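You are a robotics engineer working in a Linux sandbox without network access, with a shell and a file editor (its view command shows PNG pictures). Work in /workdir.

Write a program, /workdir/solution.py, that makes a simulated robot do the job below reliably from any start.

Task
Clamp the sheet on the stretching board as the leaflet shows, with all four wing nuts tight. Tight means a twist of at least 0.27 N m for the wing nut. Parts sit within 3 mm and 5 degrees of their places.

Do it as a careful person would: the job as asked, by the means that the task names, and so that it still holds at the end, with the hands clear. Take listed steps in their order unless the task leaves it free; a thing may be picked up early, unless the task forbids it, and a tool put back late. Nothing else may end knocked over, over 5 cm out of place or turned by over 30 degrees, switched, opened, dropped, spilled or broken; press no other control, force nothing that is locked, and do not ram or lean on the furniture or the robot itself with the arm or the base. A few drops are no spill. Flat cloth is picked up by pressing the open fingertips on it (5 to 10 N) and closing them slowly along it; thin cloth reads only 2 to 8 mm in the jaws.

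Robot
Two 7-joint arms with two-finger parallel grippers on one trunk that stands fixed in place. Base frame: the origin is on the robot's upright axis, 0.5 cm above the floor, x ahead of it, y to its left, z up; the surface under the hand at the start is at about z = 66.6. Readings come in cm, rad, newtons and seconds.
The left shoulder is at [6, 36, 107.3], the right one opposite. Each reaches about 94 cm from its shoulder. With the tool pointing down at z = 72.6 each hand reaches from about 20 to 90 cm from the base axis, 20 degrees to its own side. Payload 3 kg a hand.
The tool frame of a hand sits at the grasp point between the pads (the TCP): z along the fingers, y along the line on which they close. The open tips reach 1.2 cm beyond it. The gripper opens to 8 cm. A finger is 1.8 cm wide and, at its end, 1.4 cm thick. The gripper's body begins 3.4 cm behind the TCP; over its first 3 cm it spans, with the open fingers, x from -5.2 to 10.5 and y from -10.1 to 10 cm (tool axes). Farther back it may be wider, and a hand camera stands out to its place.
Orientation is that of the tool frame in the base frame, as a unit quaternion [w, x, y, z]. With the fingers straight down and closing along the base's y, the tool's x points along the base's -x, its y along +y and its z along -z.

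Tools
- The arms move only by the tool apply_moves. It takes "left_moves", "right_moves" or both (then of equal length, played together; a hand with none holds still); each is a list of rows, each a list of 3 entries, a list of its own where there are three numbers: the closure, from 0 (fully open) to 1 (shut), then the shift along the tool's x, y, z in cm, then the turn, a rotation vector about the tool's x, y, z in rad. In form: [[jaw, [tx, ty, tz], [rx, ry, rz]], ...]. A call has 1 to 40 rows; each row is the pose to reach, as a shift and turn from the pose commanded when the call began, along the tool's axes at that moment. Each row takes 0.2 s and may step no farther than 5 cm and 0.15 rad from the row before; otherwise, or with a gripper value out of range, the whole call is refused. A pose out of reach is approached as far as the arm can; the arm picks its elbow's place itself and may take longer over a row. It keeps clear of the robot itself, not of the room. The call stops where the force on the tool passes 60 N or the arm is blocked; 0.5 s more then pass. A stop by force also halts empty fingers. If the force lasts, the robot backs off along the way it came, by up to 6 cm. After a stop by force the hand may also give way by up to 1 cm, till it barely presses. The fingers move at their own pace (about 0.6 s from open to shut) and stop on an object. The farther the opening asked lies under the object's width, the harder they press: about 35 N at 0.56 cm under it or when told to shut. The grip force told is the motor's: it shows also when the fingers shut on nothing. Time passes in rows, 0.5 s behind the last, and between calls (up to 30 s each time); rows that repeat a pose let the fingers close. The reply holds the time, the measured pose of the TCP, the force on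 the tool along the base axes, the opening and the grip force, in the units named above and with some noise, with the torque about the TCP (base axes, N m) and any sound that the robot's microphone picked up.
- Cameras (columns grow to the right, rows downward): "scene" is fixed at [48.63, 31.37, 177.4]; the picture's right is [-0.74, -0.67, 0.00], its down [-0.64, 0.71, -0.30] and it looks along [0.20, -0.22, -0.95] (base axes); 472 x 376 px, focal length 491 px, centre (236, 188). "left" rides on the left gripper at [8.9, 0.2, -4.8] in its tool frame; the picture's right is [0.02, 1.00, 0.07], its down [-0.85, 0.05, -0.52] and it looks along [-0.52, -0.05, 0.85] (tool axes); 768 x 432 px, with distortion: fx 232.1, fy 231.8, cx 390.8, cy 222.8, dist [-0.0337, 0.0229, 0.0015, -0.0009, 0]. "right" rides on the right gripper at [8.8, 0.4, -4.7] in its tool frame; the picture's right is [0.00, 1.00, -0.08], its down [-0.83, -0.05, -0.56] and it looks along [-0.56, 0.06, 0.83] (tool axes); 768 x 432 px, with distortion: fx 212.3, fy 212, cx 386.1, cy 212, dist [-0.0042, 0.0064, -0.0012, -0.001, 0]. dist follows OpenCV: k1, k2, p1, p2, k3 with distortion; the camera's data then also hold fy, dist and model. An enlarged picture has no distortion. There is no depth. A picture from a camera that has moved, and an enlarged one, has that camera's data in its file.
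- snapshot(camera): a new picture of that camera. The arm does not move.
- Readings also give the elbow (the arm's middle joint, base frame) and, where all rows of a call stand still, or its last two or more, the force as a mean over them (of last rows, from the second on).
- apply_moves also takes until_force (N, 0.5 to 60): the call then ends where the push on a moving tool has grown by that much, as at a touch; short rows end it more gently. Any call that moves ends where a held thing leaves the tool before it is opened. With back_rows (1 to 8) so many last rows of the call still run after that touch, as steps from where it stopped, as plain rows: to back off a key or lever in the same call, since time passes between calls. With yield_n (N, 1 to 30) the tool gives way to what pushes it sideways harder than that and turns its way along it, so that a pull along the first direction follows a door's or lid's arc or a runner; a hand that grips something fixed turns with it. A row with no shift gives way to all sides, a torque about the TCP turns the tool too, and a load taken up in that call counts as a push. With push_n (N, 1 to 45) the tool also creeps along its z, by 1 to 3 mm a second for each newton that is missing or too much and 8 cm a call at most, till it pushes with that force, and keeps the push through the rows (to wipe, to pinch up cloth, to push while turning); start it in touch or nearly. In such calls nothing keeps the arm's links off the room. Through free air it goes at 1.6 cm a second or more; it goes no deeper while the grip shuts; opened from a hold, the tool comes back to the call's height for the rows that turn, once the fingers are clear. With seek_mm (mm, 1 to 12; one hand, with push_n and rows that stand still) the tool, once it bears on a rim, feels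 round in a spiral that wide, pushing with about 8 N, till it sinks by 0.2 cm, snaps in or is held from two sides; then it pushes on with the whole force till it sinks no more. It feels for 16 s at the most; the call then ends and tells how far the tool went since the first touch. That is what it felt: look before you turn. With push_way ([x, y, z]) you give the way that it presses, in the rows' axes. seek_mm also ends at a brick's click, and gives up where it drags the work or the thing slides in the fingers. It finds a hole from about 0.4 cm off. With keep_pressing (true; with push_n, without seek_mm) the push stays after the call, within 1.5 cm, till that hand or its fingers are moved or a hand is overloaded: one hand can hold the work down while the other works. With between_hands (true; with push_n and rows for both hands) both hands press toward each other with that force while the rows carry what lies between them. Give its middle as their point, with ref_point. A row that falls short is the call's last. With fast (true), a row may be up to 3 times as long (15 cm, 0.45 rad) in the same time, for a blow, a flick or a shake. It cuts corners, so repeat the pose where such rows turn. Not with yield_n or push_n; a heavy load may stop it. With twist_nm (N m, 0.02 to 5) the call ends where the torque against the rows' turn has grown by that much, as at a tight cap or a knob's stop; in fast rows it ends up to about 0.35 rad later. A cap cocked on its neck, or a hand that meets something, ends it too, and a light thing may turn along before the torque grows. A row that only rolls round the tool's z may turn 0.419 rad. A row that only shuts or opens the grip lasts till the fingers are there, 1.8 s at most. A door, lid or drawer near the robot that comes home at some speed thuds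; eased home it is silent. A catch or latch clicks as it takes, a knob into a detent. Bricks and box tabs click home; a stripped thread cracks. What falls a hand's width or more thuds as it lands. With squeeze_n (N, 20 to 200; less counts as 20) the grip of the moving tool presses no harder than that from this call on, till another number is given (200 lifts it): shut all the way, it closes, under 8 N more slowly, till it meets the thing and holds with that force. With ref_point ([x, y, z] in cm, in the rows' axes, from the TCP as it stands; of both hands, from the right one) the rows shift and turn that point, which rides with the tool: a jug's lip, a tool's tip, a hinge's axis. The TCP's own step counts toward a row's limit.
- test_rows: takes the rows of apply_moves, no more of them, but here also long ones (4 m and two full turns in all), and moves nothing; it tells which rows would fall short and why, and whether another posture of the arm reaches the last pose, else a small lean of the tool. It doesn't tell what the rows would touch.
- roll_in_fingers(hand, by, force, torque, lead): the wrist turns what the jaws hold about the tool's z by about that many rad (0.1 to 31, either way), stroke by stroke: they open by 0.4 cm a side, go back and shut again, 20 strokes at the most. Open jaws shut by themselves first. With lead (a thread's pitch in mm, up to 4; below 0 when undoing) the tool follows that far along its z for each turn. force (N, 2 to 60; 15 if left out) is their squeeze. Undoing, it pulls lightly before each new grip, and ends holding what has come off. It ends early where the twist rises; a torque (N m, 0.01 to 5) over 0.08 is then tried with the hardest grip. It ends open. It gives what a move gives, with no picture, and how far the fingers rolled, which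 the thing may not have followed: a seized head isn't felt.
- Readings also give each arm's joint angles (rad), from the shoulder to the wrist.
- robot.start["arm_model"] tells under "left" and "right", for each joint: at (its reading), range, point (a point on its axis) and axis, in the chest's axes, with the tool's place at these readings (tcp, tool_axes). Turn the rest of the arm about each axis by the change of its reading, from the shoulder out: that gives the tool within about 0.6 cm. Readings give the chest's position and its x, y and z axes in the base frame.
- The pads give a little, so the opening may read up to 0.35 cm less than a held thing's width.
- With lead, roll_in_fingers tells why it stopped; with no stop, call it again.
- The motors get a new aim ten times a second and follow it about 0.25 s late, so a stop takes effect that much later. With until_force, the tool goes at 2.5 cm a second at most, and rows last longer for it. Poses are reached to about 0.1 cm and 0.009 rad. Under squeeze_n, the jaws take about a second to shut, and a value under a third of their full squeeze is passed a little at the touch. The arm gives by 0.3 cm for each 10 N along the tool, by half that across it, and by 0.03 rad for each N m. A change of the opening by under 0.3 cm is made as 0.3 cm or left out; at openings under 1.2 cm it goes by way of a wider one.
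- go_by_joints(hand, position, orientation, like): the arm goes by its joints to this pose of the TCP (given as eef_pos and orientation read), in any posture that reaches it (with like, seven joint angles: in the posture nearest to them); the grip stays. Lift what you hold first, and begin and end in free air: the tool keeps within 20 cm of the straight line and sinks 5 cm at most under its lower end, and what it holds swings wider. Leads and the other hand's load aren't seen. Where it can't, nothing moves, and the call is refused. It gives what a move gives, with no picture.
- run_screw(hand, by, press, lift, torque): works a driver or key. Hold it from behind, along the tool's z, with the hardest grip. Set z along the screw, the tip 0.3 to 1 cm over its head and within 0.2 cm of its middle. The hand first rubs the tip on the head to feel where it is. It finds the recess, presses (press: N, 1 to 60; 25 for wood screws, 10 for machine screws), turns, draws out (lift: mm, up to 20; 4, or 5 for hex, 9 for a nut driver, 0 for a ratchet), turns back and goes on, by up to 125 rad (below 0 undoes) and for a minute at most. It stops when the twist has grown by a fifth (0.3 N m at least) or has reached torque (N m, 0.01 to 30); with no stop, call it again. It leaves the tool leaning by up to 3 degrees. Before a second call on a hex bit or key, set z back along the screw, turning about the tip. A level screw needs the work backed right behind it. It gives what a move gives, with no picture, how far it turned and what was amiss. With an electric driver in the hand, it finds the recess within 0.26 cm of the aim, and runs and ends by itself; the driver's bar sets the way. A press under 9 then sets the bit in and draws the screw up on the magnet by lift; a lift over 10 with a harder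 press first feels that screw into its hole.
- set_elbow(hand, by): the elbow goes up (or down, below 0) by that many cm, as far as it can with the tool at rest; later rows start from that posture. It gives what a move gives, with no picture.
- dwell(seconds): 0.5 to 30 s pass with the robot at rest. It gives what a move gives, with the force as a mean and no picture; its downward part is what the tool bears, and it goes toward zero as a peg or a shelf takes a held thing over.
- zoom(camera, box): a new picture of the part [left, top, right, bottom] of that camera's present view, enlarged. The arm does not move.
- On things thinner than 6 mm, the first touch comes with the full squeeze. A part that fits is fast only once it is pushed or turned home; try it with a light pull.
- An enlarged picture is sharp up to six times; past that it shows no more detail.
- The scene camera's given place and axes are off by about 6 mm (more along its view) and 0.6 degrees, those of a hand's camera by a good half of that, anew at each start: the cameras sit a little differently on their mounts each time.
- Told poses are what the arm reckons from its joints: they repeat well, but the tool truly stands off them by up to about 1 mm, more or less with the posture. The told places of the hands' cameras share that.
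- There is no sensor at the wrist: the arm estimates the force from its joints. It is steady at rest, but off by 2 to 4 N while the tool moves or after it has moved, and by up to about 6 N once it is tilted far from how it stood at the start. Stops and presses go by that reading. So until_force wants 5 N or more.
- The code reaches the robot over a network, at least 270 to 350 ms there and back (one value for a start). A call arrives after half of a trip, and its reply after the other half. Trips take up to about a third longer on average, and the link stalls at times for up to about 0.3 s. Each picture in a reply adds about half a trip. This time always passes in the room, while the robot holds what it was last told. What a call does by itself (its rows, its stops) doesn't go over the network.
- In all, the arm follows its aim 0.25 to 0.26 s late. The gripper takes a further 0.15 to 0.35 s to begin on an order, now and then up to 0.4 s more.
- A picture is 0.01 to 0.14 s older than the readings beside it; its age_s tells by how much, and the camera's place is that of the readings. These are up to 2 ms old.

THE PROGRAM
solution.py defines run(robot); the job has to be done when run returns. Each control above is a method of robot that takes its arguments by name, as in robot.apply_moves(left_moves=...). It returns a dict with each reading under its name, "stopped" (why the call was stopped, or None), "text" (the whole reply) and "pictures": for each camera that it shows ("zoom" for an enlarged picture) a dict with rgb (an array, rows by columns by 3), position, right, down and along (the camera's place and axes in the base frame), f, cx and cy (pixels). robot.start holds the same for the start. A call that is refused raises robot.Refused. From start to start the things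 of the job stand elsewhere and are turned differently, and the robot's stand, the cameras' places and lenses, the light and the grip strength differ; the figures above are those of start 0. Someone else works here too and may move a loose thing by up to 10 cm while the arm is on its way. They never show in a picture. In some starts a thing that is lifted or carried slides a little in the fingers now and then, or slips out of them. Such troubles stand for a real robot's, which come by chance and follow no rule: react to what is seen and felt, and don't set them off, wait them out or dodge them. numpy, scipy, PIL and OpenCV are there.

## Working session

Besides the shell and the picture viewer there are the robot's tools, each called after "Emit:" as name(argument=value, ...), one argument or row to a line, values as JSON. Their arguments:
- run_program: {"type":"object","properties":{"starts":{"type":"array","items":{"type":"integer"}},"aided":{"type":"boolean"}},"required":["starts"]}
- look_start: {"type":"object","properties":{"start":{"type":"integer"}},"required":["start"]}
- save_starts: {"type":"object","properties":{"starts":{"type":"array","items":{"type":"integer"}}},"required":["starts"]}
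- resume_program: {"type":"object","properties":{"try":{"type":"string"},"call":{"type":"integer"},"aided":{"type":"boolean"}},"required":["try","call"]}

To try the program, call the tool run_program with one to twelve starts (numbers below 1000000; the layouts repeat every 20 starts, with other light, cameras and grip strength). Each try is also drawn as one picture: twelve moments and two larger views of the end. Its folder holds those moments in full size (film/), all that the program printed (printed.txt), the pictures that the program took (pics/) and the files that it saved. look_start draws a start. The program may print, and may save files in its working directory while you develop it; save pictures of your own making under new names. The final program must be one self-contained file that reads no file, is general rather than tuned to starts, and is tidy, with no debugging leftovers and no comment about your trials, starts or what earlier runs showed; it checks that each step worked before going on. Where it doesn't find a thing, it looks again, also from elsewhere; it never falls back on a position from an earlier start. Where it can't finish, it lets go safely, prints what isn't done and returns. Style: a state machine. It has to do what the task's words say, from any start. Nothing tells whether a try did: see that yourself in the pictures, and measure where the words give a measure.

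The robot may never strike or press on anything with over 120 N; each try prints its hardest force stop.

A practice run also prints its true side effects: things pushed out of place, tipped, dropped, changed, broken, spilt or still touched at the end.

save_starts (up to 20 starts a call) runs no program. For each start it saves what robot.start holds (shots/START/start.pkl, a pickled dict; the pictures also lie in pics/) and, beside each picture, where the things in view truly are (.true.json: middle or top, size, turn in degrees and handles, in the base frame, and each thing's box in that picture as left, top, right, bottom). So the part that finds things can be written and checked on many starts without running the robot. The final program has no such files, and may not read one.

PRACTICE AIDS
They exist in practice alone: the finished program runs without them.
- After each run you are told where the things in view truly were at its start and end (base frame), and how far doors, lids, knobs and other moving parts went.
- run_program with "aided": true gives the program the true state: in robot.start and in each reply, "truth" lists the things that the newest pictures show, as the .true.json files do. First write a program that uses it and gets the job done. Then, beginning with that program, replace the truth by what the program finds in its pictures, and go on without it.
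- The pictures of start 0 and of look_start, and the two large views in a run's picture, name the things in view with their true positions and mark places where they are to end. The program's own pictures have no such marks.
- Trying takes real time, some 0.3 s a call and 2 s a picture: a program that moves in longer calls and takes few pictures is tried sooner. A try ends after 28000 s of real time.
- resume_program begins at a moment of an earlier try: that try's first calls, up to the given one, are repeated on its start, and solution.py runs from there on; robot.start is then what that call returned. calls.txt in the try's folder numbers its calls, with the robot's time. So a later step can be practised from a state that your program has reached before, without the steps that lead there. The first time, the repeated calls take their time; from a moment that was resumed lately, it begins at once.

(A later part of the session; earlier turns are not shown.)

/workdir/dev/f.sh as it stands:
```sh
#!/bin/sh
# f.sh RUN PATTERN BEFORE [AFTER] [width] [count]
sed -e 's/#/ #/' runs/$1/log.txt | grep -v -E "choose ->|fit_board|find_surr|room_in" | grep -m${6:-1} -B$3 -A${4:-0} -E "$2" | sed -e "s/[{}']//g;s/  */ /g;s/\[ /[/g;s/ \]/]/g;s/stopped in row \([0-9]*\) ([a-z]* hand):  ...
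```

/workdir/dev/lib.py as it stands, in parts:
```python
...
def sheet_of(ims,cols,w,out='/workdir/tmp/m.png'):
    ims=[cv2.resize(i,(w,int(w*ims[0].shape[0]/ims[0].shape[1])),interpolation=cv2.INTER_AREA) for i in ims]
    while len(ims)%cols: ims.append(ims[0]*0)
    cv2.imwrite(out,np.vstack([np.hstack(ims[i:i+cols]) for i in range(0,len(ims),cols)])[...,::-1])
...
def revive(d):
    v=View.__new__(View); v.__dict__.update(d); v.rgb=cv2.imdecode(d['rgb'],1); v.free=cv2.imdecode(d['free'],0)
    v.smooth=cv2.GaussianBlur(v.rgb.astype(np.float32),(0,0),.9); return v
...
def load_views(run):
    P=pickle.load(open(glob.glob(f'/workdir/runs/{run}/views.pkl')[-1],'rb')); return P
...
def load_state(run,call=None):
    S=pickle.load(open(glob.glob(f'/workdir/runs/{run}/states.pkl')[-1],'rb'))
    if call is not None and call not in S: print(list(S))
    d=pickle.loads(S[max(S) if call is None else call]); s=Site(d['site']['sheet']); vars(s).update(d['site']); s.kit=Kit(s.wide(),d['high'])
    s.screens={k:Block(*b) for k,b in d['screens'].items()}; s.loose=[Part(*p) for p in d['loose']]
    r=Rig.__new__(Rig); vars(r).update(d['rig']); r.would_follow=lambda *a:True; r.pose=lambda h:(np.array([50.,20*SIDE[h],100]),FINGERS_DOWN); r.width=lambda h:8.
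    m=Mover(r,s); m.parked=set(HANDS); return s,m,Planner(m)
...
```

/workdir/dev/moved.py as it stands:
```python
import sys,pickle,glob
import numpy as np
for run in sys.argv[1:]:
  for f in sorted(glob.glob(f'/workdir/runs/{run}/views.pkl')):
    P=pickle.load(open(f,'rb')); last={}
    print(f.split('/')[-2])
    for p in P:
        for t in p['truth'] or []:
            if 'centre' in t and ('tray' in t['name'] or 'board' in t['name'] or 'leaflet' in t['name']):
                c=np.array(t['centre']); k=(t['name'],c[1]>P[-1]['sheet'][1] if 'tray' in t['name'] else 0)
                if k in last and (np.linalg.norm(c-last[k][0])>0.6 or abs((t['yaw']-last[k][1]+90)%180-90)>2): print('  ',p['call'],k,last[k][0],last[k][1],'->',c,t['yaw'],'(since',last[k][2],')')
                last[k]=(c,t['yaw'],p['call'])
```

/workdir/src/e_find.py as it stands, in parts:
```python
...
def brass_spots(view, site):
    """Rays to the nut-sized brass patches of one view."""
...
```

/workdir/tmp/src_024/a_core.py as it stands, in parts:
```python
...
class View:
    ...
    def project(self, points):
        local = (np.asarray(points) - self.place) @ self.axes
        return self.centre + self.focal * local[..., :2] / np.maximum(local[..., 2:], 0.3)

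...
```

```bash
cd /workdir && cp -r src tmp/src_027 && python3 dev/moved.py '027_*' | head -50; grep -l TEXT runs/027_*/log.txt; grep -h TEXT runs/027_*/log.txt | cut -c14-170 | sed 's/^ *//' | sort | uniq -c | sort -rn | head -20
```

```text
027_start161
027_start163
027_start165
   65 ('stretching board', 0) [79.5  3.6 81.2] -125.0 -> [66.9 12.4 81.2] -125.0 (since 55 )
   412 ('stretching board', 0) [66.9 12.4 81.2] -125.0 -> [65.1 12.5 81.2] -123.0 (since 403 )
   673 ('stretching board', 0) [65.2 12.6 81.2] -123.0 -> [78.   4.9 81.2] -122.0 (since 663 )
   815 ('clamp bar tray', np.True_) [95.3 30.2 79.5] -128.0 -> [93.3 30.  79.5] -128.0 (since 804 )
027_start168
027_start170
027_start172
027_start178
027_start180
   65 ('stretching board', 0) [76.   2.5 68.6] -11.0 -> [65.2  4.5 68.6] -11.0 (since 55 )
   483 ('stretching board', 0) [65.2  4.3 68.6] -10.0 -> [74.   2.8 68.6] -10.0 (since 473 )
027_start182
027_start184
027_start186
   464 ('stretching board', 0) [69.6  2.8 75.2] -106.0 -> [70.4  3.  75.2] -107.0 (since 401 )
   579 ('clamp bar tray', np.True_) [71.3 34.5 73.6] -92.0 -> [74.1 32.  73.6] -88.0 (since 572 )
   616 ('clamp bar tray', np.True_) [74.1 32.  73.6] -88.0 -> [76.2 30.1 73.6] -84.0 (since 609 )
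027_start191
```

```bash
cd /workdir && sh dev/f.sh 027_start180 'gone from' 14 2 170 3
```

```text
1101.6 #467 straighten -> None [0.414, -0.072, -0.63, 2.55, -0.075, 0.653, -0.152] [12.01, 38.69, 139.31]
1108.7 #471 measure_nut -> nut[74.97 -5.75 69.68] x[-0.5 0.86 0.01] z[0.02 -0. 1.] TRUE [75.0, -5.8, 70.6] y119.0 t0
1108.7 #471 check_nut -> choose 
1128.4 #476 l uf 10 [55.42, 14.43, 71.17] yaw -1.75 F [0.0, -0.5, 2.3] Mz 0.14 w 2.5 
1128.4 #476 touch slide_board -0.02
1131.6 #477 r uf 10 [52.47, -1.63, 71.19] yaw 1.39 F [-0.7, 0.5, 2.2] Mz 0.2 w 2.51 
1131.6 #477 touch slide_board -0.00
1133.4 #478 l squeeze_n: 200 [55.44, 14.43, 71.19] yaw -1.75 F [0.8, -0.9, 2.5] Mz 0.11 w 0.45 
1144.0 #481 straighten -> None [0.473, -0.101, -0.656, 2.555, -0.105, 0.665, -0.103] [11.19, 38.99, 139.4]
1149.7 #483 return_board -> survey 
1168.2 #492 straighten -> None [0.023, -0.103, -0.072, 2.576, -0.01, 0.675, -0.038] [10.89, -36.51, 139.6]
1184.9 #502 survey -> choose 
1184.9 #502 loose [(nut, [76.4, -41.5, 66.6]), (nut, [82.8, 46.7, 66.6]), (nut, [70.9, 13.0, 68.4]), (nut, [73.8, -62.6, 66.6])] table 66.64
1202.2 #510 measure_nut -> None TRUE [86.7, 8.7, 70.6] y51.0 t0
1202.2 #510 !! plan_nut the wing nut has gone from the board
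1202.2 #510 recover -> survey 
1220.6 #519 straighten -> None [0.592, -0.11, -0.778, 2.552, -0.119, 0.677, -0.087] [11.2, 39.5, 139.38]
1236.8 #529 survey -> choose 
1236.8 #529 loose [(nut, [76.4, -41.6, 66.6]), (nut, [70.5, 13.0, 68.4]), (nut, [82.8, 46.7, 66.6]), (nut, [84.4, 10.7, 68.4]), (nut, [74.1, -62.8, 66.6])] table 66.64
1243.4 #530 straighten -> None [0.059, -0.103, -0.108, 2.58, -0.019, 0.668, -0.028] [10.9, -36.62, 139.61]
1260.3 #538 measure_nut -> None TRUE [86.7, 8.7, 70.6] y51.0 t0
1260.3 #538 plan_nut -> choose 
1275.7 #546 measure_nut -> None TRUE [86.7, 8.7, 70.6] y51.0 t0
1275.7 #546 !! plan_nut the wing nut has gone from the board
1275.7 #546 recover -> survey 
1295.3 #556 set_elbow None [0.764, -0.141, -0.956, 2.557, -0.175, 0.674, -0.047] [10.9, 40.7, 139.3]
1297.4 #558 set_elbow None [0.763, -0.138, -0.953, 2.548, -0.178, 0.686, -0.044] [10.92, 40.6, 139.3]
1299.5 #560 set_elbow None [0.759, -0.141, -0.949, 2.553, -0.192, 0.677, -0.033] [10.8, 40.7, 139.29]
1301.7 #562 set_elbow None [0.759, -0.145, -0.951, 2.557, -0.187, 0.67, -0.038] [10.7, 40.8, 139.31]
1303.0 #563 straighten -> None [0.764, -0.134, -0.955, 2.552, -0.175, 0.681, -0.054] [11.0, 40.52, 139.28]
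1320.2 #573 survey -> choose 
1320.2 #573 loose [(nut, [82.8, 46.5, 66.6]), (nut, [76.5, -41.7, 66.6]), (nut, [70.5, 12.6, 68.4]), (nut, [74.1, -62.9, 66.6])] table 66.64
1327.0 #574 straighten -> None [0.126, -0.105, -0.176, 2.581, -0.03, 0.665, -0.019] [10.91, -36.8, 139.61]
1345.2 #582 measure_nut -> None TRUE [86.7, 8.7, 70.6] y51.0 t0
1345.2 #582 !! plan_nut the wing nut has gone from the board
1345.2 #582 recover -> survey 
1364.0 #592 set_elbow None [0.796, -0.129, -0.986, 2.543, -0.168, 0.688, -0.061] [11.2, 40.5, 139.19]
```

```bash
cd /workdir && cat src/e_find.py
```

```text
# ------------------------------------------------------------------ finding things


class Plan:
    """A square grid on a level, on which views are laid out as if seen from straight above."""

    def __init__(self, middle, half, per_cm):
        self.per_cm = per_cm
        self.points = middle + self.offsets(half)

    def offsets(self, half):
        steps = np.arange(-int(half * self.per_cm), int(half * self.per_cm) + 1) / self.per_cm
        return np.stack(np.meshgrid(steps, steps, [0.0], indexing="ij"), axis=-1)[:, :, 0]

    def lay_out(self, view):
        return sample(view.smooth, view.project(self.points)), view.shows(self.points)

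    def search(self, image, pattern, half, yaws, allowed=1.0):
        """The (x, y, yaw) at which the image is highest on the pattern's first area against its second."""
        best, best_score = None, -np.inf
        for yaw in yaws:
            local = self.offsets(half) @ turn(UP * yaw)
            high, low = pattern(local[..., 0], local[..., 1])
            score = cv2.filter2D(image.astype(np.float32), -1, high / high.sum() - low / low.sum()) * allowed
            if score.max() > best_score:
                best, best_score = at_height(self.points.reshape(-1, 3)[score.argmax()], yaw), float(score.max())
        return best, best_score


def rectangle(length, width, border=1.5):
    def pattern(u, v):
        outside = np.maximum(np.abs(u) - length / 2, np.abs(v) - width / 2)
        return outside < 0, (outside > 0.3) & (outside < border)
    return pattern


def foot_line(length, depth):
    def pattern(u, v):
        inside = (u > 0) & (u < depth) & (np.abs(v) < length / 2)
        return inside, (u > -2) & (u < 1) & (np.abs(v) < length / 2 + 3) & ~inside
    return pattern


def last_line(u, v):
    return (np.abs(u) < 0.6) & (np.abs(v) < 20), (u > 3) & (u < 20) & (np.abs(v) < 20)


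def brassiness(rgb):
    return np.log((rgb[..., 1] + 15.0) / (rgb[..., 2] + 15.0))


def table_colour(view, site):
    points = Plan(at_height(site.middle, site.table), 55, 0.7).points
    seen = view.shows(points) & (np.abs((points - site.middle) @ heading(site.ahead)) < 16)
    colours = sample(view.smooth, view.project(points))[seen] if seen.sum() > 50 else view.smooth.reshape(-1, 3)[::97]
    order = np.argsort(warmth(colours))
    return np.median(colours[order[int(0.55 * len(order)):int(0.85 * len(order))]], axis=0)


def find_surroundings(views, site):
    """The trays, and the leaflet and walls that the hands have to keep clear of."""
    kit, plan = site.kit, Plan(at_height(site.middle, site.table), 85, 2)
    board = site.floors()[0]
    sums = np.zeros((4,) + plan.points.shape[:2])
    for view in views:
        (colours, seen), table = plan.lay_out(view), table_colour(view, site)
        cooler = warmth(table) - warmth(colours)
        edge = np.maximum(*[contrast(np.roll(colours, 1, axis), np.roll(colours, -1, axis)) for axis in (0, 1)])
        votes = [seen, (cooler > 0.28) & (colours[..., 0] < 0.8 * table[0]), cooler > 0.18, edge > 0.1]
        sums += np.array(votes) * seen * np.linalg.norm(plan.points - view.place, axis=2) ** -3.0
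    local = (plan.points - site.middle) @ turn(UP * site.ahead)
    off_board = np.any(np.abs((plan.points - board.middle) @ board.axes) > board.half + 0.5, axis=2)
    tray_like, paper_like, edge_like = (sums[1:] + 0.4e-12) / (sums[0] + 1e-12) * off_board
    trays, screens = [], {}
    for side in (1, -1):
        x, score = plan.search(tray_like, rectangle(*kit.tray[:2]), 23, site.ahead + np.arange(-0.8, 0.81, 0.04),
                               (np.abs(side * local[..., 1] - 30) < 16) & (np.abs(local[..., 0]) < 25))
        if score > 0.3:
            x, _ = fit_outline(views, lambda y: [corners(slab(y, kit.tray, site.table))], x, [1, 1, 0.05],
                               (1.0, 0.5, 0.25), strength=to_warmer)
            trays.append(x)
            paper_like *= np.any(np.abs((plan.points - at_height(x, site.table)) @ turn(UP * x[2])) > kit.tray / 2 + 1, axis=2)
    x, score = plan.search(paper_like, foot_line(38 * kit.wide, 3), 28, site.ahead + np.arange(-0.9, 0.91, 0.04),
                           (np.abs(local[..., 0] - 23) < 14) & (np.abs(local[..., 1]) < 25))
    if score > 0.45:
        axes, half = turn(UP * x[2]) @ turn([0, 0.58, 0]), np.array([1.5, 20.5, 14.5]) * kit.wide
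        screens["leaflet"] = Block(at_height(x, site.table) + axes @ (half * [1, 0, 1]), axes, half)
    for side in (1, -1):  # a wall shows as an end of the table with nothing to be seen beyond it
        x, score = plan.search(edge_like, last_line, 30, site.ahead + side * np.pi / 2 + np.arange(-0.6, 0.61, 0.03),
                               (np.abs(side * local[..., 1] - 62) < 14) & (np.abs(local[..., 0]) < 25))
        across = (plan.points - at_height(x, site.table)) @ turn(UP * x[2])
        beyond = edge_like[(across[..., 0] > 4) & (np.abs(across[..., 1]) < 45) & (sums[0] > 0)]
        if score > 0.8 and beyond.sum() < 0.07 * len(beyond):
            screens[f"wall {side}"] = slab(x + 5 * heading(x[2]), [10, 200, 100], site.table)
    return trays, screens


def fit_board(view, site, guess, reaches, unsure=None):
    """The board's (x, y, yaw) from the part of the sheet that the seated bars leave in view, and its support.

    Each bar has some play on its studs. The side of the seat `unsure` is left out.
    """
    (length, width), axes = site.sheet[4:] / 2, turn(UP * site.sheet[3])
    margins = [box([s * length, s * (length + 2)], [-width - 2, width + 2], [0]) for s in (1, -1)]
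    margins += [box([-length - 2, length + 2], [s * width, s * (width + 2)], [0]) for s in (1, -1)]
    bars = [relative(site.bar_in(seat), site.middle, axes) for seat in site.seated]
    left_out = STILL if unsure is None else (site.bar_in(unsure).place - site.middle) @ axes

    def frame(y):
        plays = 0.08 + 0.2 * np.tanh(y[3:])
        shifted = [bar._replace(place=bar.place + play * unit(bar.place)) for bar, play in zip(bars, plays)]
        pieces = margins + [piece for bar in shifted for piece in site.kit.shape(bar)]
        return placed(pieces, at_height(y, site.sheet[2]), turn(UP * y[2]))

    def on_rim(points):
        local = (points - at_height(x, site.sheet[2])) @ turn(UP * x[2])
        sure = local @ left_out <= norm(left_out) * (norm(left_out) - site.kit.bar_width)
        return sure & np.all(np.abs(local[:, :2]) < [length + 0.1, width + 0.1], axis=1)

    x = np.append(guess, np.zeros(len(bars)))
    for reach in reaches:
        rim = leaving_paper(view, at_height(x, site.sheet[2]), reach)
        x, support = fit_outline([view], frame, x, [1, 1, 0.1] + [0.2] * len(bars), [reach],
                                 strength=lambda wood, paper: rim(paper, wood), wanted=on_rim)
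    return x[:3], support[0]


def search_board(view, site):
    """The board's rough (x, y, yaw) after it has been moved."""
    plan = Plan(site.middle, 32, 3)
    colours, seen = plan.lay_out(view)
    paper = colours[..., 2] / np.percentile(colours[seen][:, 2], 97) - warmth(colours)
    return plan.search(np.where(seen, paper, np.median(paper)), rectangle(*site.sheet[4:] - 0.8), 18,
                       site.sheet[3] + np.arange(-1.2, 1.21, 0.04), np.linalg.norm(plan.points - site.middle, axis=2) < 18)[0]


def room_in_front(views, site):
    """How far the board's middle is from the table's front edge, along the board's axis."""
    steps = np.arange(site.kit.board[0 if abs(wrap(site.sheet[3], np.pi)) < np.pi / 4 else 1] / 2 + 2, 45, 0.5)
    points = at_height(site.middle, site.table) + (box(-steps, np.linspace(-9, 9, 19), [0]) @ turn(UP * site.ahead).T)
    bare = np.zeros(len(points))
    for view in views:
        bare += view.shows(points) & (contrast(sample(view.smooth, view.project(points)), table_colour(view, site)) < 0.3)
    beyond = np.mean(bare.reshape(len(steps), -1) > 0, axis=1) < 0.5
    return steps[np.argmax(beyond)] if beyond.any() else steps[-1]


def find_holes(view, site):
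    """The small dark spots on wood that one view shows, on the level of a bar's top in its tray."""
    kit = site.kit
    plan = Plan(view.on_level(view.size / 2, site.table + kit.tray_floor + kit.bar_height), 36, 7)
    colours, seen = plan.lay_out(view)
    shade = np.log(colours[..., 0] + 10)
    around = (np.abs(np.linalg.norm(plan.offsets(1.0), axis=2) - 0.68 * kit.wide) < 0.08).astype(np.uint8)
    wood = seen & (warmth(colours) > warmth(table_colour(view, site)) - 0.35)
    depth = (cv2.erode(shade, around) - shade) * cv2.erode(wood.astype(np.uint8), around)
    peaks = (depth > 0.08) & (depth == cv2.dilate(depth, np.ones((7, 7))))
    return plan.points[peaks][np.argsort(-depth[peaks])[:24]]


def guess_bars(view, site):
    """Bars that could lie between two holes: an even strip with an edge along each side."""
    kit, table, guesses = site.kit, table_colour(view, site), []
    for (a, b), (kind, spacing, hole_level) in itertools.product(
            itertools.combinations(find_holes(view, site), 2),
            (("long", 2 * kit.studs[0], kit.bar_height), ("short", 2 * kit.studs[1], kit.bar_height / 2))):
        shrink = spacing / norm(b - a)
        if not 0.88 < shrink < 1.07:
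            continue
        bar = Part(kind, view.place + shrink * ((a + b) / 2 - view.place) - UP * hole_level, turn(UP * bearing(b - a)))
        spots = box(np.linspace(-0.38, 0.38, 16) * spacing, np.array([-0.7, -0.25, 0.25, 0.7]) * kit.bar_width, [kit.bar_height])
        colours = sample(view.smooth, view.project(bar.place + spots @ bar.axes.T)).reshape(16, 4, 3)
        even = np.mean(contrast(colours[:, 1:3], np.median(colours[:, 1], axis=0)) < 0.25)
        edged = np.mean(contrast(colours[:, [1, 2]], colours[:, [0, 3]]) > 0.1)
        wooden = np.mean(warmth(colours[:, 1:3]) > warmth(table) - 0.12)
        if min(even, wooden) > 0.7 and edged > 0.55:
            guesses.append((even + edged, bar))
    return guesses


def fit_part(views, kit, part, spread, reaches, pivot=None, **search):
    """Refine a part's pose; spread and reaches say how far. Also gives each view's support."""
    pivot = kit.middle(part) if pivot is None else pivot

    def moved(x):
        change = turn(part.axes @ x[3:])
        return Part(part.kind, pivot + part.axes @ x[:3] + change @ (part.place - pivot), change @ part.axes)
    x, support = fit_outline(views, lambda y: kit.shape(moved(y)), np.zeros(6), spread, reaches, **search)
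    return moved(x), support


def overlap_bars(a, b):
    """Whether two bars would take up the same room."""
    along, across, up = np.abs((a.place - b.place) @ b.axes)
    return along < 12 and across < 1.5 and up < 1.0 and abs(a.axes[:, 0] @ b.axes[:, 0]) > 0.9


def find_bars(views, site):
    """The bars that are not in their seats."""
    found = []
    for _, guess in sorted((g for view in views for g in guess_bars(view, site)), key=lambda g: -g[0])[:24]:
        near = sorted((v for v in views if v.shows(guess.place)), key=lambda v: norm(v.place - guess.place))[:3]
        if len(near) > 1 and site.on_table(guess.place) and all(norm(flat(guess.place - f[1].place)) > 2 for f in found):
            bar, support = fit_part(near, site.kit, guess, [1, 1, 1, 0.03, 0.05, 0.05], (0.6, 0.4, 0.25, 0.15))
            if sorted(support)[-2] > 0.75 and -0.5 < bar.place[2] - site.level(bar.place) < 5:
                found.append((np.mean(support), bar))
    bars = [site.bar_in(seat) for seat in site.seated]
    for _, bar in sorted(found, key=lambda f: -f[0]):
        if sum(other.kind == bar.kind for other in bars) < 2 and not any(overlap_bars(bar, other) for other in bars):
            bars.append(bar)
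    return bars[len(site.seated):]


def bar_on_studs(views, site, seat):
    """The bar that has at least one of its holes at a stud of the seat; None if none shows there."""
    kit, feet = site.kit, [at_height(site.stud(i), site.sheet[2]) for i in seat[1:]]
    on_top, across = UP * (kit.studs[2] - kit.lap[seat[0]]), site.bar_in(seat).axes[:, 1]
    strays = [on_top] + [across * aside for aside in (1.7, -1.7, 3.0, -3.0, 4.5, -4.5)]
    best, best_support = None, 0.65
    for shifts in [(UP * 0.2, UP * 0.2), (on_top, on_top)] + [(STILL, s)[::way] for s in strays for way in (1, -1)]:
        a, b = np.add(feet, shifts)
        axes = turn(UP * bearing(b - a)) @ turn([0, (a - b)[2] / norm(a - b), 0])
        bar, support = fit_part(views, kit, Part(seat[0], (a + b) / 2, axes), [0.2, 0.2, 0.3, 0.01, 0.03, 0.03],
                                (0.5, 0.3, 0.15))
        if np.mean(support) > best_support and min(norm(flat(off)) for off in site.holes_off(bar, seat)) < 0.5:
            best, best_support = bar, np.mean(support) + 0.03
    return best


def brass_spots(view, site):
    """Rays to the nut-sized brass patches of one view."""
    plan = Plan(view.on_level(view.size / 2, site.table + 1), 40, 5)
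    (colours, seen), table = plan.lay_out(view), table_colour(view, site)
    brass = brassiness(colours) - brassiness(table) - np.abs(redness(colours) - redness(table) - 0.1)
    on_sheet = seen & np.all(np.abs((plan.points - site.middle) @ turn(UP * site.sheet[3]))[..., :2] < site.sheet[4:] / 2 - 3, axis=2)
    if on_sheet.any():
        brass[on_sheet] = brassiness(colours[on_sheet]) - np.median(brassiness(colours[on_sheet]))
    bars = [piece for bar in site.bars() for piece in site.kit.shape(bar)]
    brass -= 0.25 * sample(view.cover(bars, 2), view.project(plan.points), cv2.INTER_NEAREST)
    brass = np.clip((brass - 0.15) / 0.3, 0, 1).astype(np.float32) * seen
    near, wide = (cv2.GaussianBlur(brass, (0, 0), size * site.kit.wide * plan.per_cm) for size in (0.85, 2.5))
    peaks = (near - 1.2 * wide > 0.09) & (near == cv2.dilate(near, np.ones((15, 15))))
    return [(view.place, unit(point - view.place)) for point in plan.points[peaks]]


def find_nuts(views, site, keen):
    """Roughly where loose nuts are: brass patches on which two views agree; if keen, also those of a single view."""
    rays = [ray for view in views for ray in brass_spots(view, site) if ray[1][2] < -0.5]
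    meetings = sorted(((*meeting_point([rays[i], rays[j]]), i, j) for i, j in itertools.combinations(range(len(rays)), 2)
                       if norm(rays[i][0] - rays[j][0]) > 5), key=lambda m: m[1] + 0.3 * abs(m[0][2] - site.level(m[0]) - 0.7))
    if keen:
        meetings += [(origin + way * (site.table + 1 - origin[2]) / way[2], 0.0, i, i) for i, (origin, way) in enumerate(rays)]
    points, used = [], set()
    for point, miss, i, j in meetings:
        if miss < 0.7 and -1.5 < point[2] - site.table < 6.5 and site.on_table(point, 12.0 * keen) and not used & {i, j}:
            used |= {n for n, (origin, way) in enumerate(rays) if norm(np.cross(point - origin, way)) < 1.7}
            perched = point[2] > site.level(point) + 2.0
            points.append(point - 0.7 * UP if perched else at_height(point, site.level(point)))
    return [Part("nut", point, np.eye(3)) for point in points if all(norm(flat(point - site.stud(i))) > 1.8 for i in site.capped)]


def brass_patch(view, point, span, tint):
    """The mask of the patch near the point that has more of the tint than its surroundings; None if there is none."""
    brass, free = tint[0] * brassiness(view.smooth) + tint[1] * redness(view.smooth), view.free > 0
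    rows, columns = np.indices(brass.shape)
    middle, scale = view.project(point), view.px_per_cm(point)
    for _ in range(3):
        distance = np.hypot(columns - middle[0], rows - middle[1]) / scale / span
        inner, outer = brass[(distance < 0.6) & free], brass[(distance > 0.7) & (distance < 1.2) & free]
        if min(len(inner), len(outer)) < 200:
            return None
        high, low = np.percentile(inner, 93), np.percentile(outer, 80)
        if high - low < 0.25:
            return None
        mask = (brass > low + 0.35 * (high - low)) & (distance < 0.8) & free
        middle = np.argwhere(mask & (distance < 0.6)).mean(axis=0)[::-1]
    brush = cv2.getStructuringElement(cv2.MORPH_ELLIPSE, (int(0.06 * scale) * 2 + 1,) * 2)
    mask = cv2.morphologyEx(cv2.morphologyEx(mask.astype(np.uint8), cv2.MORPH_CLOSE, brush), cv2.MORPH_OPEN, brush)
    count, labels = cv2.connectedComponents(mask)
    mask = np.isin(labels, [i for i in range(1, count) if distance[labels == i].mean() < 0.5]).astype(np.uint8)
    return mask if mask.sum() > 0.06 * (scale * span) ** 2 else None


def leaving_brass(inner, outer):
    return np.maximum(brassiness(inner) - brassiness(outer), 0) * 0.5 + 0.3 * contrast(inner, outer)


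def nut_postures():
    """Ways in which a nut may stand, lie or lean, each with how unlikely it is."""
    yaws = np.arange(0, 2 * np.pi, np.pi / 9)
    postures = [(0.0, turn(UP * yaw)) for yaw in yaws[:9]]
    for yaw, tip, roll in itertools.product(yaws, (0.5, 1.05, 1.57, 2.08, 2.6), (-0.8, -0.3, 0, 0.3, 0.8)):
        at_rest = tip == 1.57 and abs(roll) < 0.5 or (tip, roll) == (2.08, 0)
        postures.append((0.0 if at_rest else 0.04, turn(UP * yaw) @ turn([tip, 0, 0]) @ turn(UP * roll)))
    return postures


def match_nut(views, masks, kit, middle, alone):
    """The nut about that middle which fits the masks best, and how well. If not alone, they may hold a second one."""
    def overlap(nut):
        shares = []
        for view, mask in zip(views, masks):
            cover = view.cover(kit.shape(nut)) & view.free
            mask = mask if alone else mask & view.cover([corners(kit.block(nut))])
            shares.append(np.count_nonzero(cover & mask) / max(np.count_nonzero(cover | mask), 1))
        return np.mean(shares)
    guesses = [(doubt, Part("nut", middle - axes[:, 2] * 0.75 * kit.high, axes)) for doubt, axes in nut_postures()]
    fits = [fit_part(views, kit, guess, [0.3] * 6, (0.4, 0.3, 0.15, 0.08), strength=leaving_brass)
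            for _, guess in sorted(guesses, key=lambda g: g[0] - overlap(g[1]))[:5]]
    return max(((overlap(nut) + np.mean(support), nut) for nut, support in fits), key=lambda fit: fit[0])


def fit_nut(views, kit, point):
    """The pose of the nut near the point, from close views; None if no nut is there."""
    for tint in ((1.0, -0.7), (1.0, 1.0), (0.0, 2.0)):  # brass looks yellow, orange or red, as the light falls
        masks = [brass_patch(view, point, kit.span, tint) for view in views]
        if any(mask is None for mask in masks):
            continue
        rays = [(view.place, view.ray(np.argwhere(mask).mean(axis=0)[::-1])) for view, mask in zip(views, masks)]
        middle = meeting_point(rays)[0]
        quality, nut = match_nut(views, masks, kit, middle, True)
        if quality > 1.35:
            return nut
        if masks[0].sum() > 0.3 * (views[0].px_per_cm(middle) * kit.span) ** 2:
            quality, nut = max((match_nut(views, masks, kit, middle + shift, False) for shift in ring(1.1, 0, 8)),
                               key=lambda fit: fit[0])
            if quality > 1.6:
                return nut
    return None
```

```bash
cd /workdir && cat dev/lib.py; cat src/d_site.py
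```

```text
import glob,pickle,sys,time
for f in sorted(glob.glob('/workdir/src/[a-y]*.py')): exec(compile(open(f).read(),f,'exec'))
np.set_printoptions(precision=3,suppress=True,linewidth=170)
def Rq(q): return Rotation.from_quat([q[1],q[2],q[3],q[0]]).as_matrix()
def draw(view,parts,col=(0,255,0),im=None):
    im=view.rgb.copy() if im is None else im
    w,n=outline(view,parts,3.0)
    for u in view.project(w@np.vstack(parts)):
        if abs(u).max()<5000: cv2.circle(im,tuple(np.round(u).astype(int)),1 if view.focal[0]>500 else 0,col,-1)
    return im
def sheet_of(ims,cols,w,out='/workdir/tmp/m.png'):
    ims=[cv2.resize(i,(w,int(w*ims[0].shape[0]/ims[0].shape[1])),interpolation=cv2.INTER_AREA) for i in ims]
    while len(ims)%cols: ims.append(ims[0]*0)
    cv2.imwrite(out,np.vstack([np.hstack(ims[i:i+cols]) for i in range(0,len(ims),cols)])[...,::-1])
def crop(view,im,P,half):
    u=view.project(P); r=half*view.px_per_cm(P)
    return cv2.warpAffine(im,np.array([[150/r,0,150-u[0]*150/r],[0,150/r,150-u[1]*150/r]]),(300,300))
def revive(d):
    v=View.__new__(View); v.__dict__.update(d); v.rgb=cv2.imdecode(d['rgb'],1); v.free=cv2.imdecode(d['free'],0)
    v.smooth=cv2.GaussianBlur(v.rgb.astype(np.float32),(0,0),.9); return v
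def load_log(s,run='01[5-6]'):
    log,sheet,fix=pickle.load(open(glob.glob(f'/workdir/runs/{run}_start{s}/log.pkl')[-1],'rb')); out=[]; T={}
    for tag,h,d,tr,pose in log:
        v=revive(d); v.correct(fix[h]); out.append((tag,h,v,pose))
        for t in tr:
            if 'centre' in t: T[t['name'],tuple(t['centre'])]=t
    b=[t for t in T.values() if 'board' in t['name']][0]; k=b['size'][0]/26.4; kz=b['size'][2]/4.1
    site=Site(np.r_[b['centre'][:2],b['foot_top_z'][0]+1.75*kz,np.radians(b['yaw']),SHEET*k]); site.kit=Kit(k,kz)
    return out,site,list(T.values())
def load_views(run):
    P=pickle.load(open(glob.glob(f'/workdir/runs/{run}/views.pkl')[-1],'rb')); return P
def site_of(p):
    site=Site(p['sheet'].copy()); site.kit=Kit(site.wide(),p['high']); site.seated=set(p['seated']); return site
def truths(P):
    T={}
    for p in P:
        for t in p['truth'] or []:
            if 'centre' in t: T[t['name'],tuple(t['centre'])]=t
    return list(T.values())
class FakeRig:
    def would_reach(self,*a): return True
def load_state(run,call=None):
    S=pickle.load(open(glob.glob(f'/workdir/runs/{run}/states.pkl')[-1],'rb'))
    if call is not None and call not in S: print(list(S))
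    d=pickle.loads(S[max(S) if call is None else call]); s=Site(d['site']['sheet']); vars(s).update(d['site']); s.kit=Kit(s.wide(),d['high'])
    s.screens={k:Block(*b) for k,b in d['screens'].items()}; s.loose=[Part(*p) for p in d['loose']]
    r=Rig.__new__(Rig); vars(r).update(d['rig']); r.would_follow=lambda *a:True; r.pose=lambda h:(np.array([50.,20*SIDE[h],100]),FINGERS_DOWN); r.width=lambda h:8.
    m=Mover(r,s); m.parked=set(HANDS); return s,m,Planner(m)
def shot_truth(s):
    import json; T={}
    for f in glob.glob(f'/workdir/shots/{s}/**/*.true.json',recursive=True):
        d=json.load(open(f)); d=d if isinstance(d,list) else d.get('things',d)
        for t in d:
            if 'centre' in t: T[t['name'],tuple(t['centre'])]=t
    return list(T.values())
def shot_site(s):
    T=shot_truth(s); b=[t for t in T if 'board' in t['name']][0]; k=b['size'][0]/26.4; kz=b['size'][2]/4.1
    site=Site(np.r_[b['centre'][:2],b['foot_top_z'][0]+1.75*kz,np.radians(b['yaw']),SHEET*k]); site.kit=Kit(k,kz)
    r=Rig.__new__(Rig); r.would_follow=lambda *a:True; r.pose=lambda h:(np.array([50.,20*SIDE[h],100]),FINGERS_DOWN); r.width=lambda h:8.; m=Mover(r,site); m.parked=set(HANDS); return site,m,Planner(m)


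# ------------------------------------------------------------------ the kit, and what is known of the workplace

WING = [(0.49, 0.2), (1.02, 0.45), (1.52, 0.95), (1.63, 1.15), (1.57, 1.55), (1.37, 1.73), (1.02, 1.73), (0.83, 1.6),
        (0.41, 0.74)]  # its profile: distance from the nut's axis, height over the nut's base
PINS = [(-4.85, 5.4, 0), (3.95, 5.4, 0)]  # the pegs in a tray
CORNERS = [(1, 1), (1, -1), (-1, -1), (-1, 1)]
SEATS = [("short", 0, 1), ("short", 2, 3), ("long", 1, 2), ("long", 3, 0)]  # a bar's kind and its two studs

Part = namedtuple("Part", "kind place axes")  # place: the middle of the underside; x along a bar or the wings
Block = namedtuple("Block", "middle axes half")


class Kit:
    """The shapes of the parts; sizes in plan and heights each have their own scale."""

    def __init__(self, wide, high):
        self.wide, self.high = wide, high
        self.scale = np.array([wide, wide, high])
        self.board = self.scale * [26.4, 19.91, 1.75]
        self.studs = self.scale * [11.43, 8.15, 2.33]
        self.tray = self.scale * [28.13, 18.18, 1.146]
        self.tray_floor = 0.516 * high
        self.size = {"short": self.scale * [18.71, 2.42, 1.4], "long": self.scale * [25.28, 2.42, 1.4],
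                     "nut": self.scale * [3.26, 1.3, 1.74]}
        self.bar_width, self.bar_height = self.size["long"][1:]
        self.span = self.size["nut"][0]
        self.lap = {"short": 0.0, "long": self.bar_height / 2}  # how far a bar's thin ends lie over its underside
        self.shapes = {"short": self._bar("short"), "long": self._bar("long"), "nut": self._nut()}

    def _bar(self, kind):
        length, width, height = self.size[kind]
        across, lap = [-width / 2, width / 2], [self.lap[kind], self.lap[kind] + height / 2]
        laps = [box([end * (length / 2 - width - 0.2), end * length / 2], across, lap) for end in (1, -1)]
        return [box([width - length / 2, length / 2 - width], across, [0, height])] + laps

    def _nut(self):
        wings = [np.array([(side * out, y, z) for out, z in WING for y in (-0.125, 0.125)]) for side in (1, -1)]
        return [piece * self.scale for piece in [np.vstack([ring(0.652, 0, 16), ring(0.55, 0.87, 16)])] + wings]

    def shape(self, part):
        return placed(self.shapes[part.kind], part.place, part.axes)

    def middle(self, part):
        return part.place + part.axes[:, 2] * self.size[part.kind][2] / 2

    def block(self, part):
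        return Block(self.middle(part), part.axes, self.size[part.kind] / 2)

    def stud(self, top):
        radius = 0.26 * self.wide
        return [top + np.vstack([ring(radius, -1.9), ring(radius, -0.11), ring(0.71 * radius, 0)])]


def relative(part, place, axes):
    """The part as seen from a tool at that pose."""
    return Part(part.kind, (part.place - place) @ axes, axes.T @ part.axes)


def absolute(held, place, axes):
    return Part(held.kind, place + axes @ held.place, axes @ held.axes)


def slab(x, size, z):
    """The upright block of that size which stands at x = (x, y, yaw) on the level z."""
    return Block(at_height(x, z + size[2] / 2), turn(UP * x[2]), np.asarray(size) / 2)


def lies_over(block, point):
    return bool(np.all(np.abs(flat(point - block.middle) @ block.axes) < block.half))


def corners(block):
    return block.middle + box(*[(-h, h) for h in block.half]) @ block.axes.T


def balls(points, radius):
    return np.column_stack([points, np.full(len(points), radius)])


def finger_balls(width):
    """Balls (x, y, z, radius) in tool axes that stand for the fingers when clearances are judged."""
    tip = box(np.linspace(-0.9, 0.9, 5), width / 2 + np.linspace(0, 1.4, 4), [TIP, 0.4])
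    shank = [(x, width / 2 + y, z) for x in (-1, 0, 1) for y, z in ((1.6, -0.5), (2.0, -1.4), (2.5, -2.4))]
    finger = np.vstack([tip, shank])
    return balls(np.vstack([finger, finger * [1, -1, 1]]), 0.0)


def sweep_balls(width):
    """The room that the fingertips pass through as they close."""
    return balls(box(np.linspace(-0.9, 0.9, 5), np.arange(-width / 2, width / 2, 0.4), [TIP]), 0.0)


BODY_BALLS = np.vstack([
    balls(box([-1.5, 0, 1.5], np.linspace(-9.9, 9.9, 15), [-3.6]), 0.5),  # the gripper's underside
    balls(box([-2.5, 2.5], [-10, 10], [-6]), 0.5),
    balls(box([-4.9], [-2, 0, 2], [-4.8, -7]), 0.5),  # the box on its back
    balls([(x, y, z) for x, z in ((10.3, -3.9), (11.8, -5.6), (8.8, -4.9)) for y in (-2, -0.7, 0.7, 2)], 0.5),  # camera
    balls(box([0], [0], [-14, -21, -28]), 6.0)])  # wrist


def clearance(blocks, shape, poses):
    """For each pose of the tool, the least distance between the balls of the shape and the blocks."""
    points = np.array([place + shape[:, :3] @ axes.T for place, axes in poses])
    gaps = [((np.abs((points - b.middle) @ b.axes) - b.half).max(axis=2) - shape[:, 3]).min(axis=1) for b in blocks]
    return np.min(gaps + [np.full(len(poses), 20.0)], axis=0)


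class Site:
    """Where everything was last seen."""

    def __init__(self, sheet):
        self.sheet = sheet
        self.kit = Kit(self.wide(), self.wide())
        self.trays = []  # (x, y, yaw)
        self.room = 45.0  # from the board's middle to the table's front edge
        self.screens = {}  # the leaflet and any wall, as blocks
        self.loose = []  # parts that are still to be fitted
        self.seated = set()  # seats that hold their bar
        self.capped = set()  # studs that have a nut on them
        self.tight = set()  # studs whose nut is tight

    def wide(self):
        return float(np.sum(self.sheet[4:]) / SHEET.sum())

    @property
    def middle(self):
        return self.sheet[:3]

    @property
    def table(self):
        return self.sheet[2] - self.kit.board[2]

    @property
    def bar_top(self):
        return self.sheet[2] + self.kit.bar_height

    @property
    def ahead(self):
        """The yaw of that axis of the board which points away from the robot."""
        return wrap(self.sheet[3], np.pi / 2)

    def stud(self, index):
        return self.middle + turn(UP * self.sheet[3]) @ (self.kit.studs * [*CORNERS[index], 1])

    def is_on_stud(self, nut, index):
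        return norm(flat(nut.place - self.stud(index))) < 0.9 and nut.axes[2, 2] > 0.95

    def bar_in(self, seat):
        a, b = self.stud(seat[1]), self.stud(seat[2])
        return Part(seat[0], at_height((a + b) / 2, self.sheet[2]), turn(UP * bearing(b - a)))

    def holes_off(self, bar, seat):
        """How far each of the bar's holes is from where it belongs in that seat."""
        wanted = self.bar_in(seat)
        half = flat(self.stud(seat[2]) - wanted.place)
        return [bar.place - wanted.place + end * (norm(half) * bar.axes[:, 0] - half) for end in (-1, 1)]

    def is_threaded(self, bar, seat):
        """Whether both studs of the seat stand through the bar's holes."""
        return bar is not None and all(norm(flat(off)) < 0.7 and abs(off[2]) < 1.15 * self.kit.high
                                       for off in self.holes_off(bar, seat))

    def is_covered(self, index):
        """Whether a loose bar lies at that stud."""
        blocks = [self.kit.block(part) for part in self.loose if part.kind != "nut"]
        return clearance(blocks, balls([STILL], 1.0), [(self.stud(index) - UP, np.eye(3))])[0] < 0

    def bars(self):
        return [part for part in self.loose if part.kind != "nut"] + [self.bar_in(seat) for seat in self.seated]

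    def nuts(self):
        return [part for part in self.loose if part.kind == "nut"]

    def floors(self):
        trays = [slab(x, [*self.kit.tray[:2], self.kit.tray_floor], self.table) for x in self.trays]
        return [slab(self.sheet[[0, 1, 3]], self.kit.board, self.table)] + trays

    def on_table(self, point, margin=0.0):
        ahead, aside, _ = (point - self.middle) @ turn(UP * self.ahead)
        return -max(self.room + 2, 24) - margin < ahead < 50 and abs(aside) < 66 + margin

    def leaflet_face(self):
        """The printed part of the leaflet, whose drawings must not be taken for parts."""
        leaflet = self.screens.get("leaflet")
        if leaflet is None:
            return []
        return [corners(Block(leaflet.middle + 2.5 * leaflet.axes[:, 2], leaflet.axes, leaflet.half * [0, 1, 1]))]

    def level(self, point):
        """The height of the table, tray or board at that point."""
        return max([floor.middle[2] + floor.half[2] for floor in self.floors() if lies_over(floor, point)], default=self.table)

    def blocks(self, without=None, above=0.0):
        """What a hand has to keep clear of, leaving out one part and whatever is lower than `above`."""
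        kit = self.kit
        found = self.floors() + list(self.screens.values())
        for i in range(4):
            size = [kit.span, kit.span, 3.2 * kit.high] if i in self.capped else [0.6, 0.6, kit.studs[2]]
            found.append(slab(at_height(self.stud(i), 0), size, self.sheet[2]))
        for x, axis, side in itertools.product(self.trays, (0, 1), (1, -1)):
            tray = slab(x, kit.tray, self.table)
            half = np.where(np.arange(3) == axis, 0.25 * kit.wide, tray.half)
            found.append(Block(tray.middle + side * tray.axes @ (tray.half - half), tray.axes, half))
        for x, pin in itertools.product(self.trays, PINS):
            outward = np.sign((x - self.middle) @ heading(x[2] + np.pi / 2))
            spot = x + turn(UP * x[2]) @ (kit.scale * pin * [1, outward, 0])
            found.append(slab(spot, [0.6, 0.6, kit.tray[2]], self.table))
        found += [kit.block(part) for part in self.bars() + self.nuts() if part is not without]
        return [block for block in found if corners(block)[:, 2].max() > above]

    def replace(self, old, new):
        self.loose = [part for part in self.loose + [new] if part is not old and part is not None]
```

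```bash
cd /workdir && cat > tmp/t10.py <<'E'
exec(open('dev/lib.py').read())
P=load_views('027_start180'); site,m,pl=load_state('027_start180',502)
ims=[]
for p in P:
    if 483<p['call']<=502 and 'survey_views' in p['by']:
        v=revive(p['view']); im=v.rgb.copy()
        for o,w in brass_spots(v,site):
            q=o+w*30; cv2.circle(im,tuple(v.project(q).astype(int)),8,(255,0,0),1)
        ims.append(im)
print(len(ims)); sheet_of(ims,2,768)
E
python3 tmp/t10.py
```

```text
8
```

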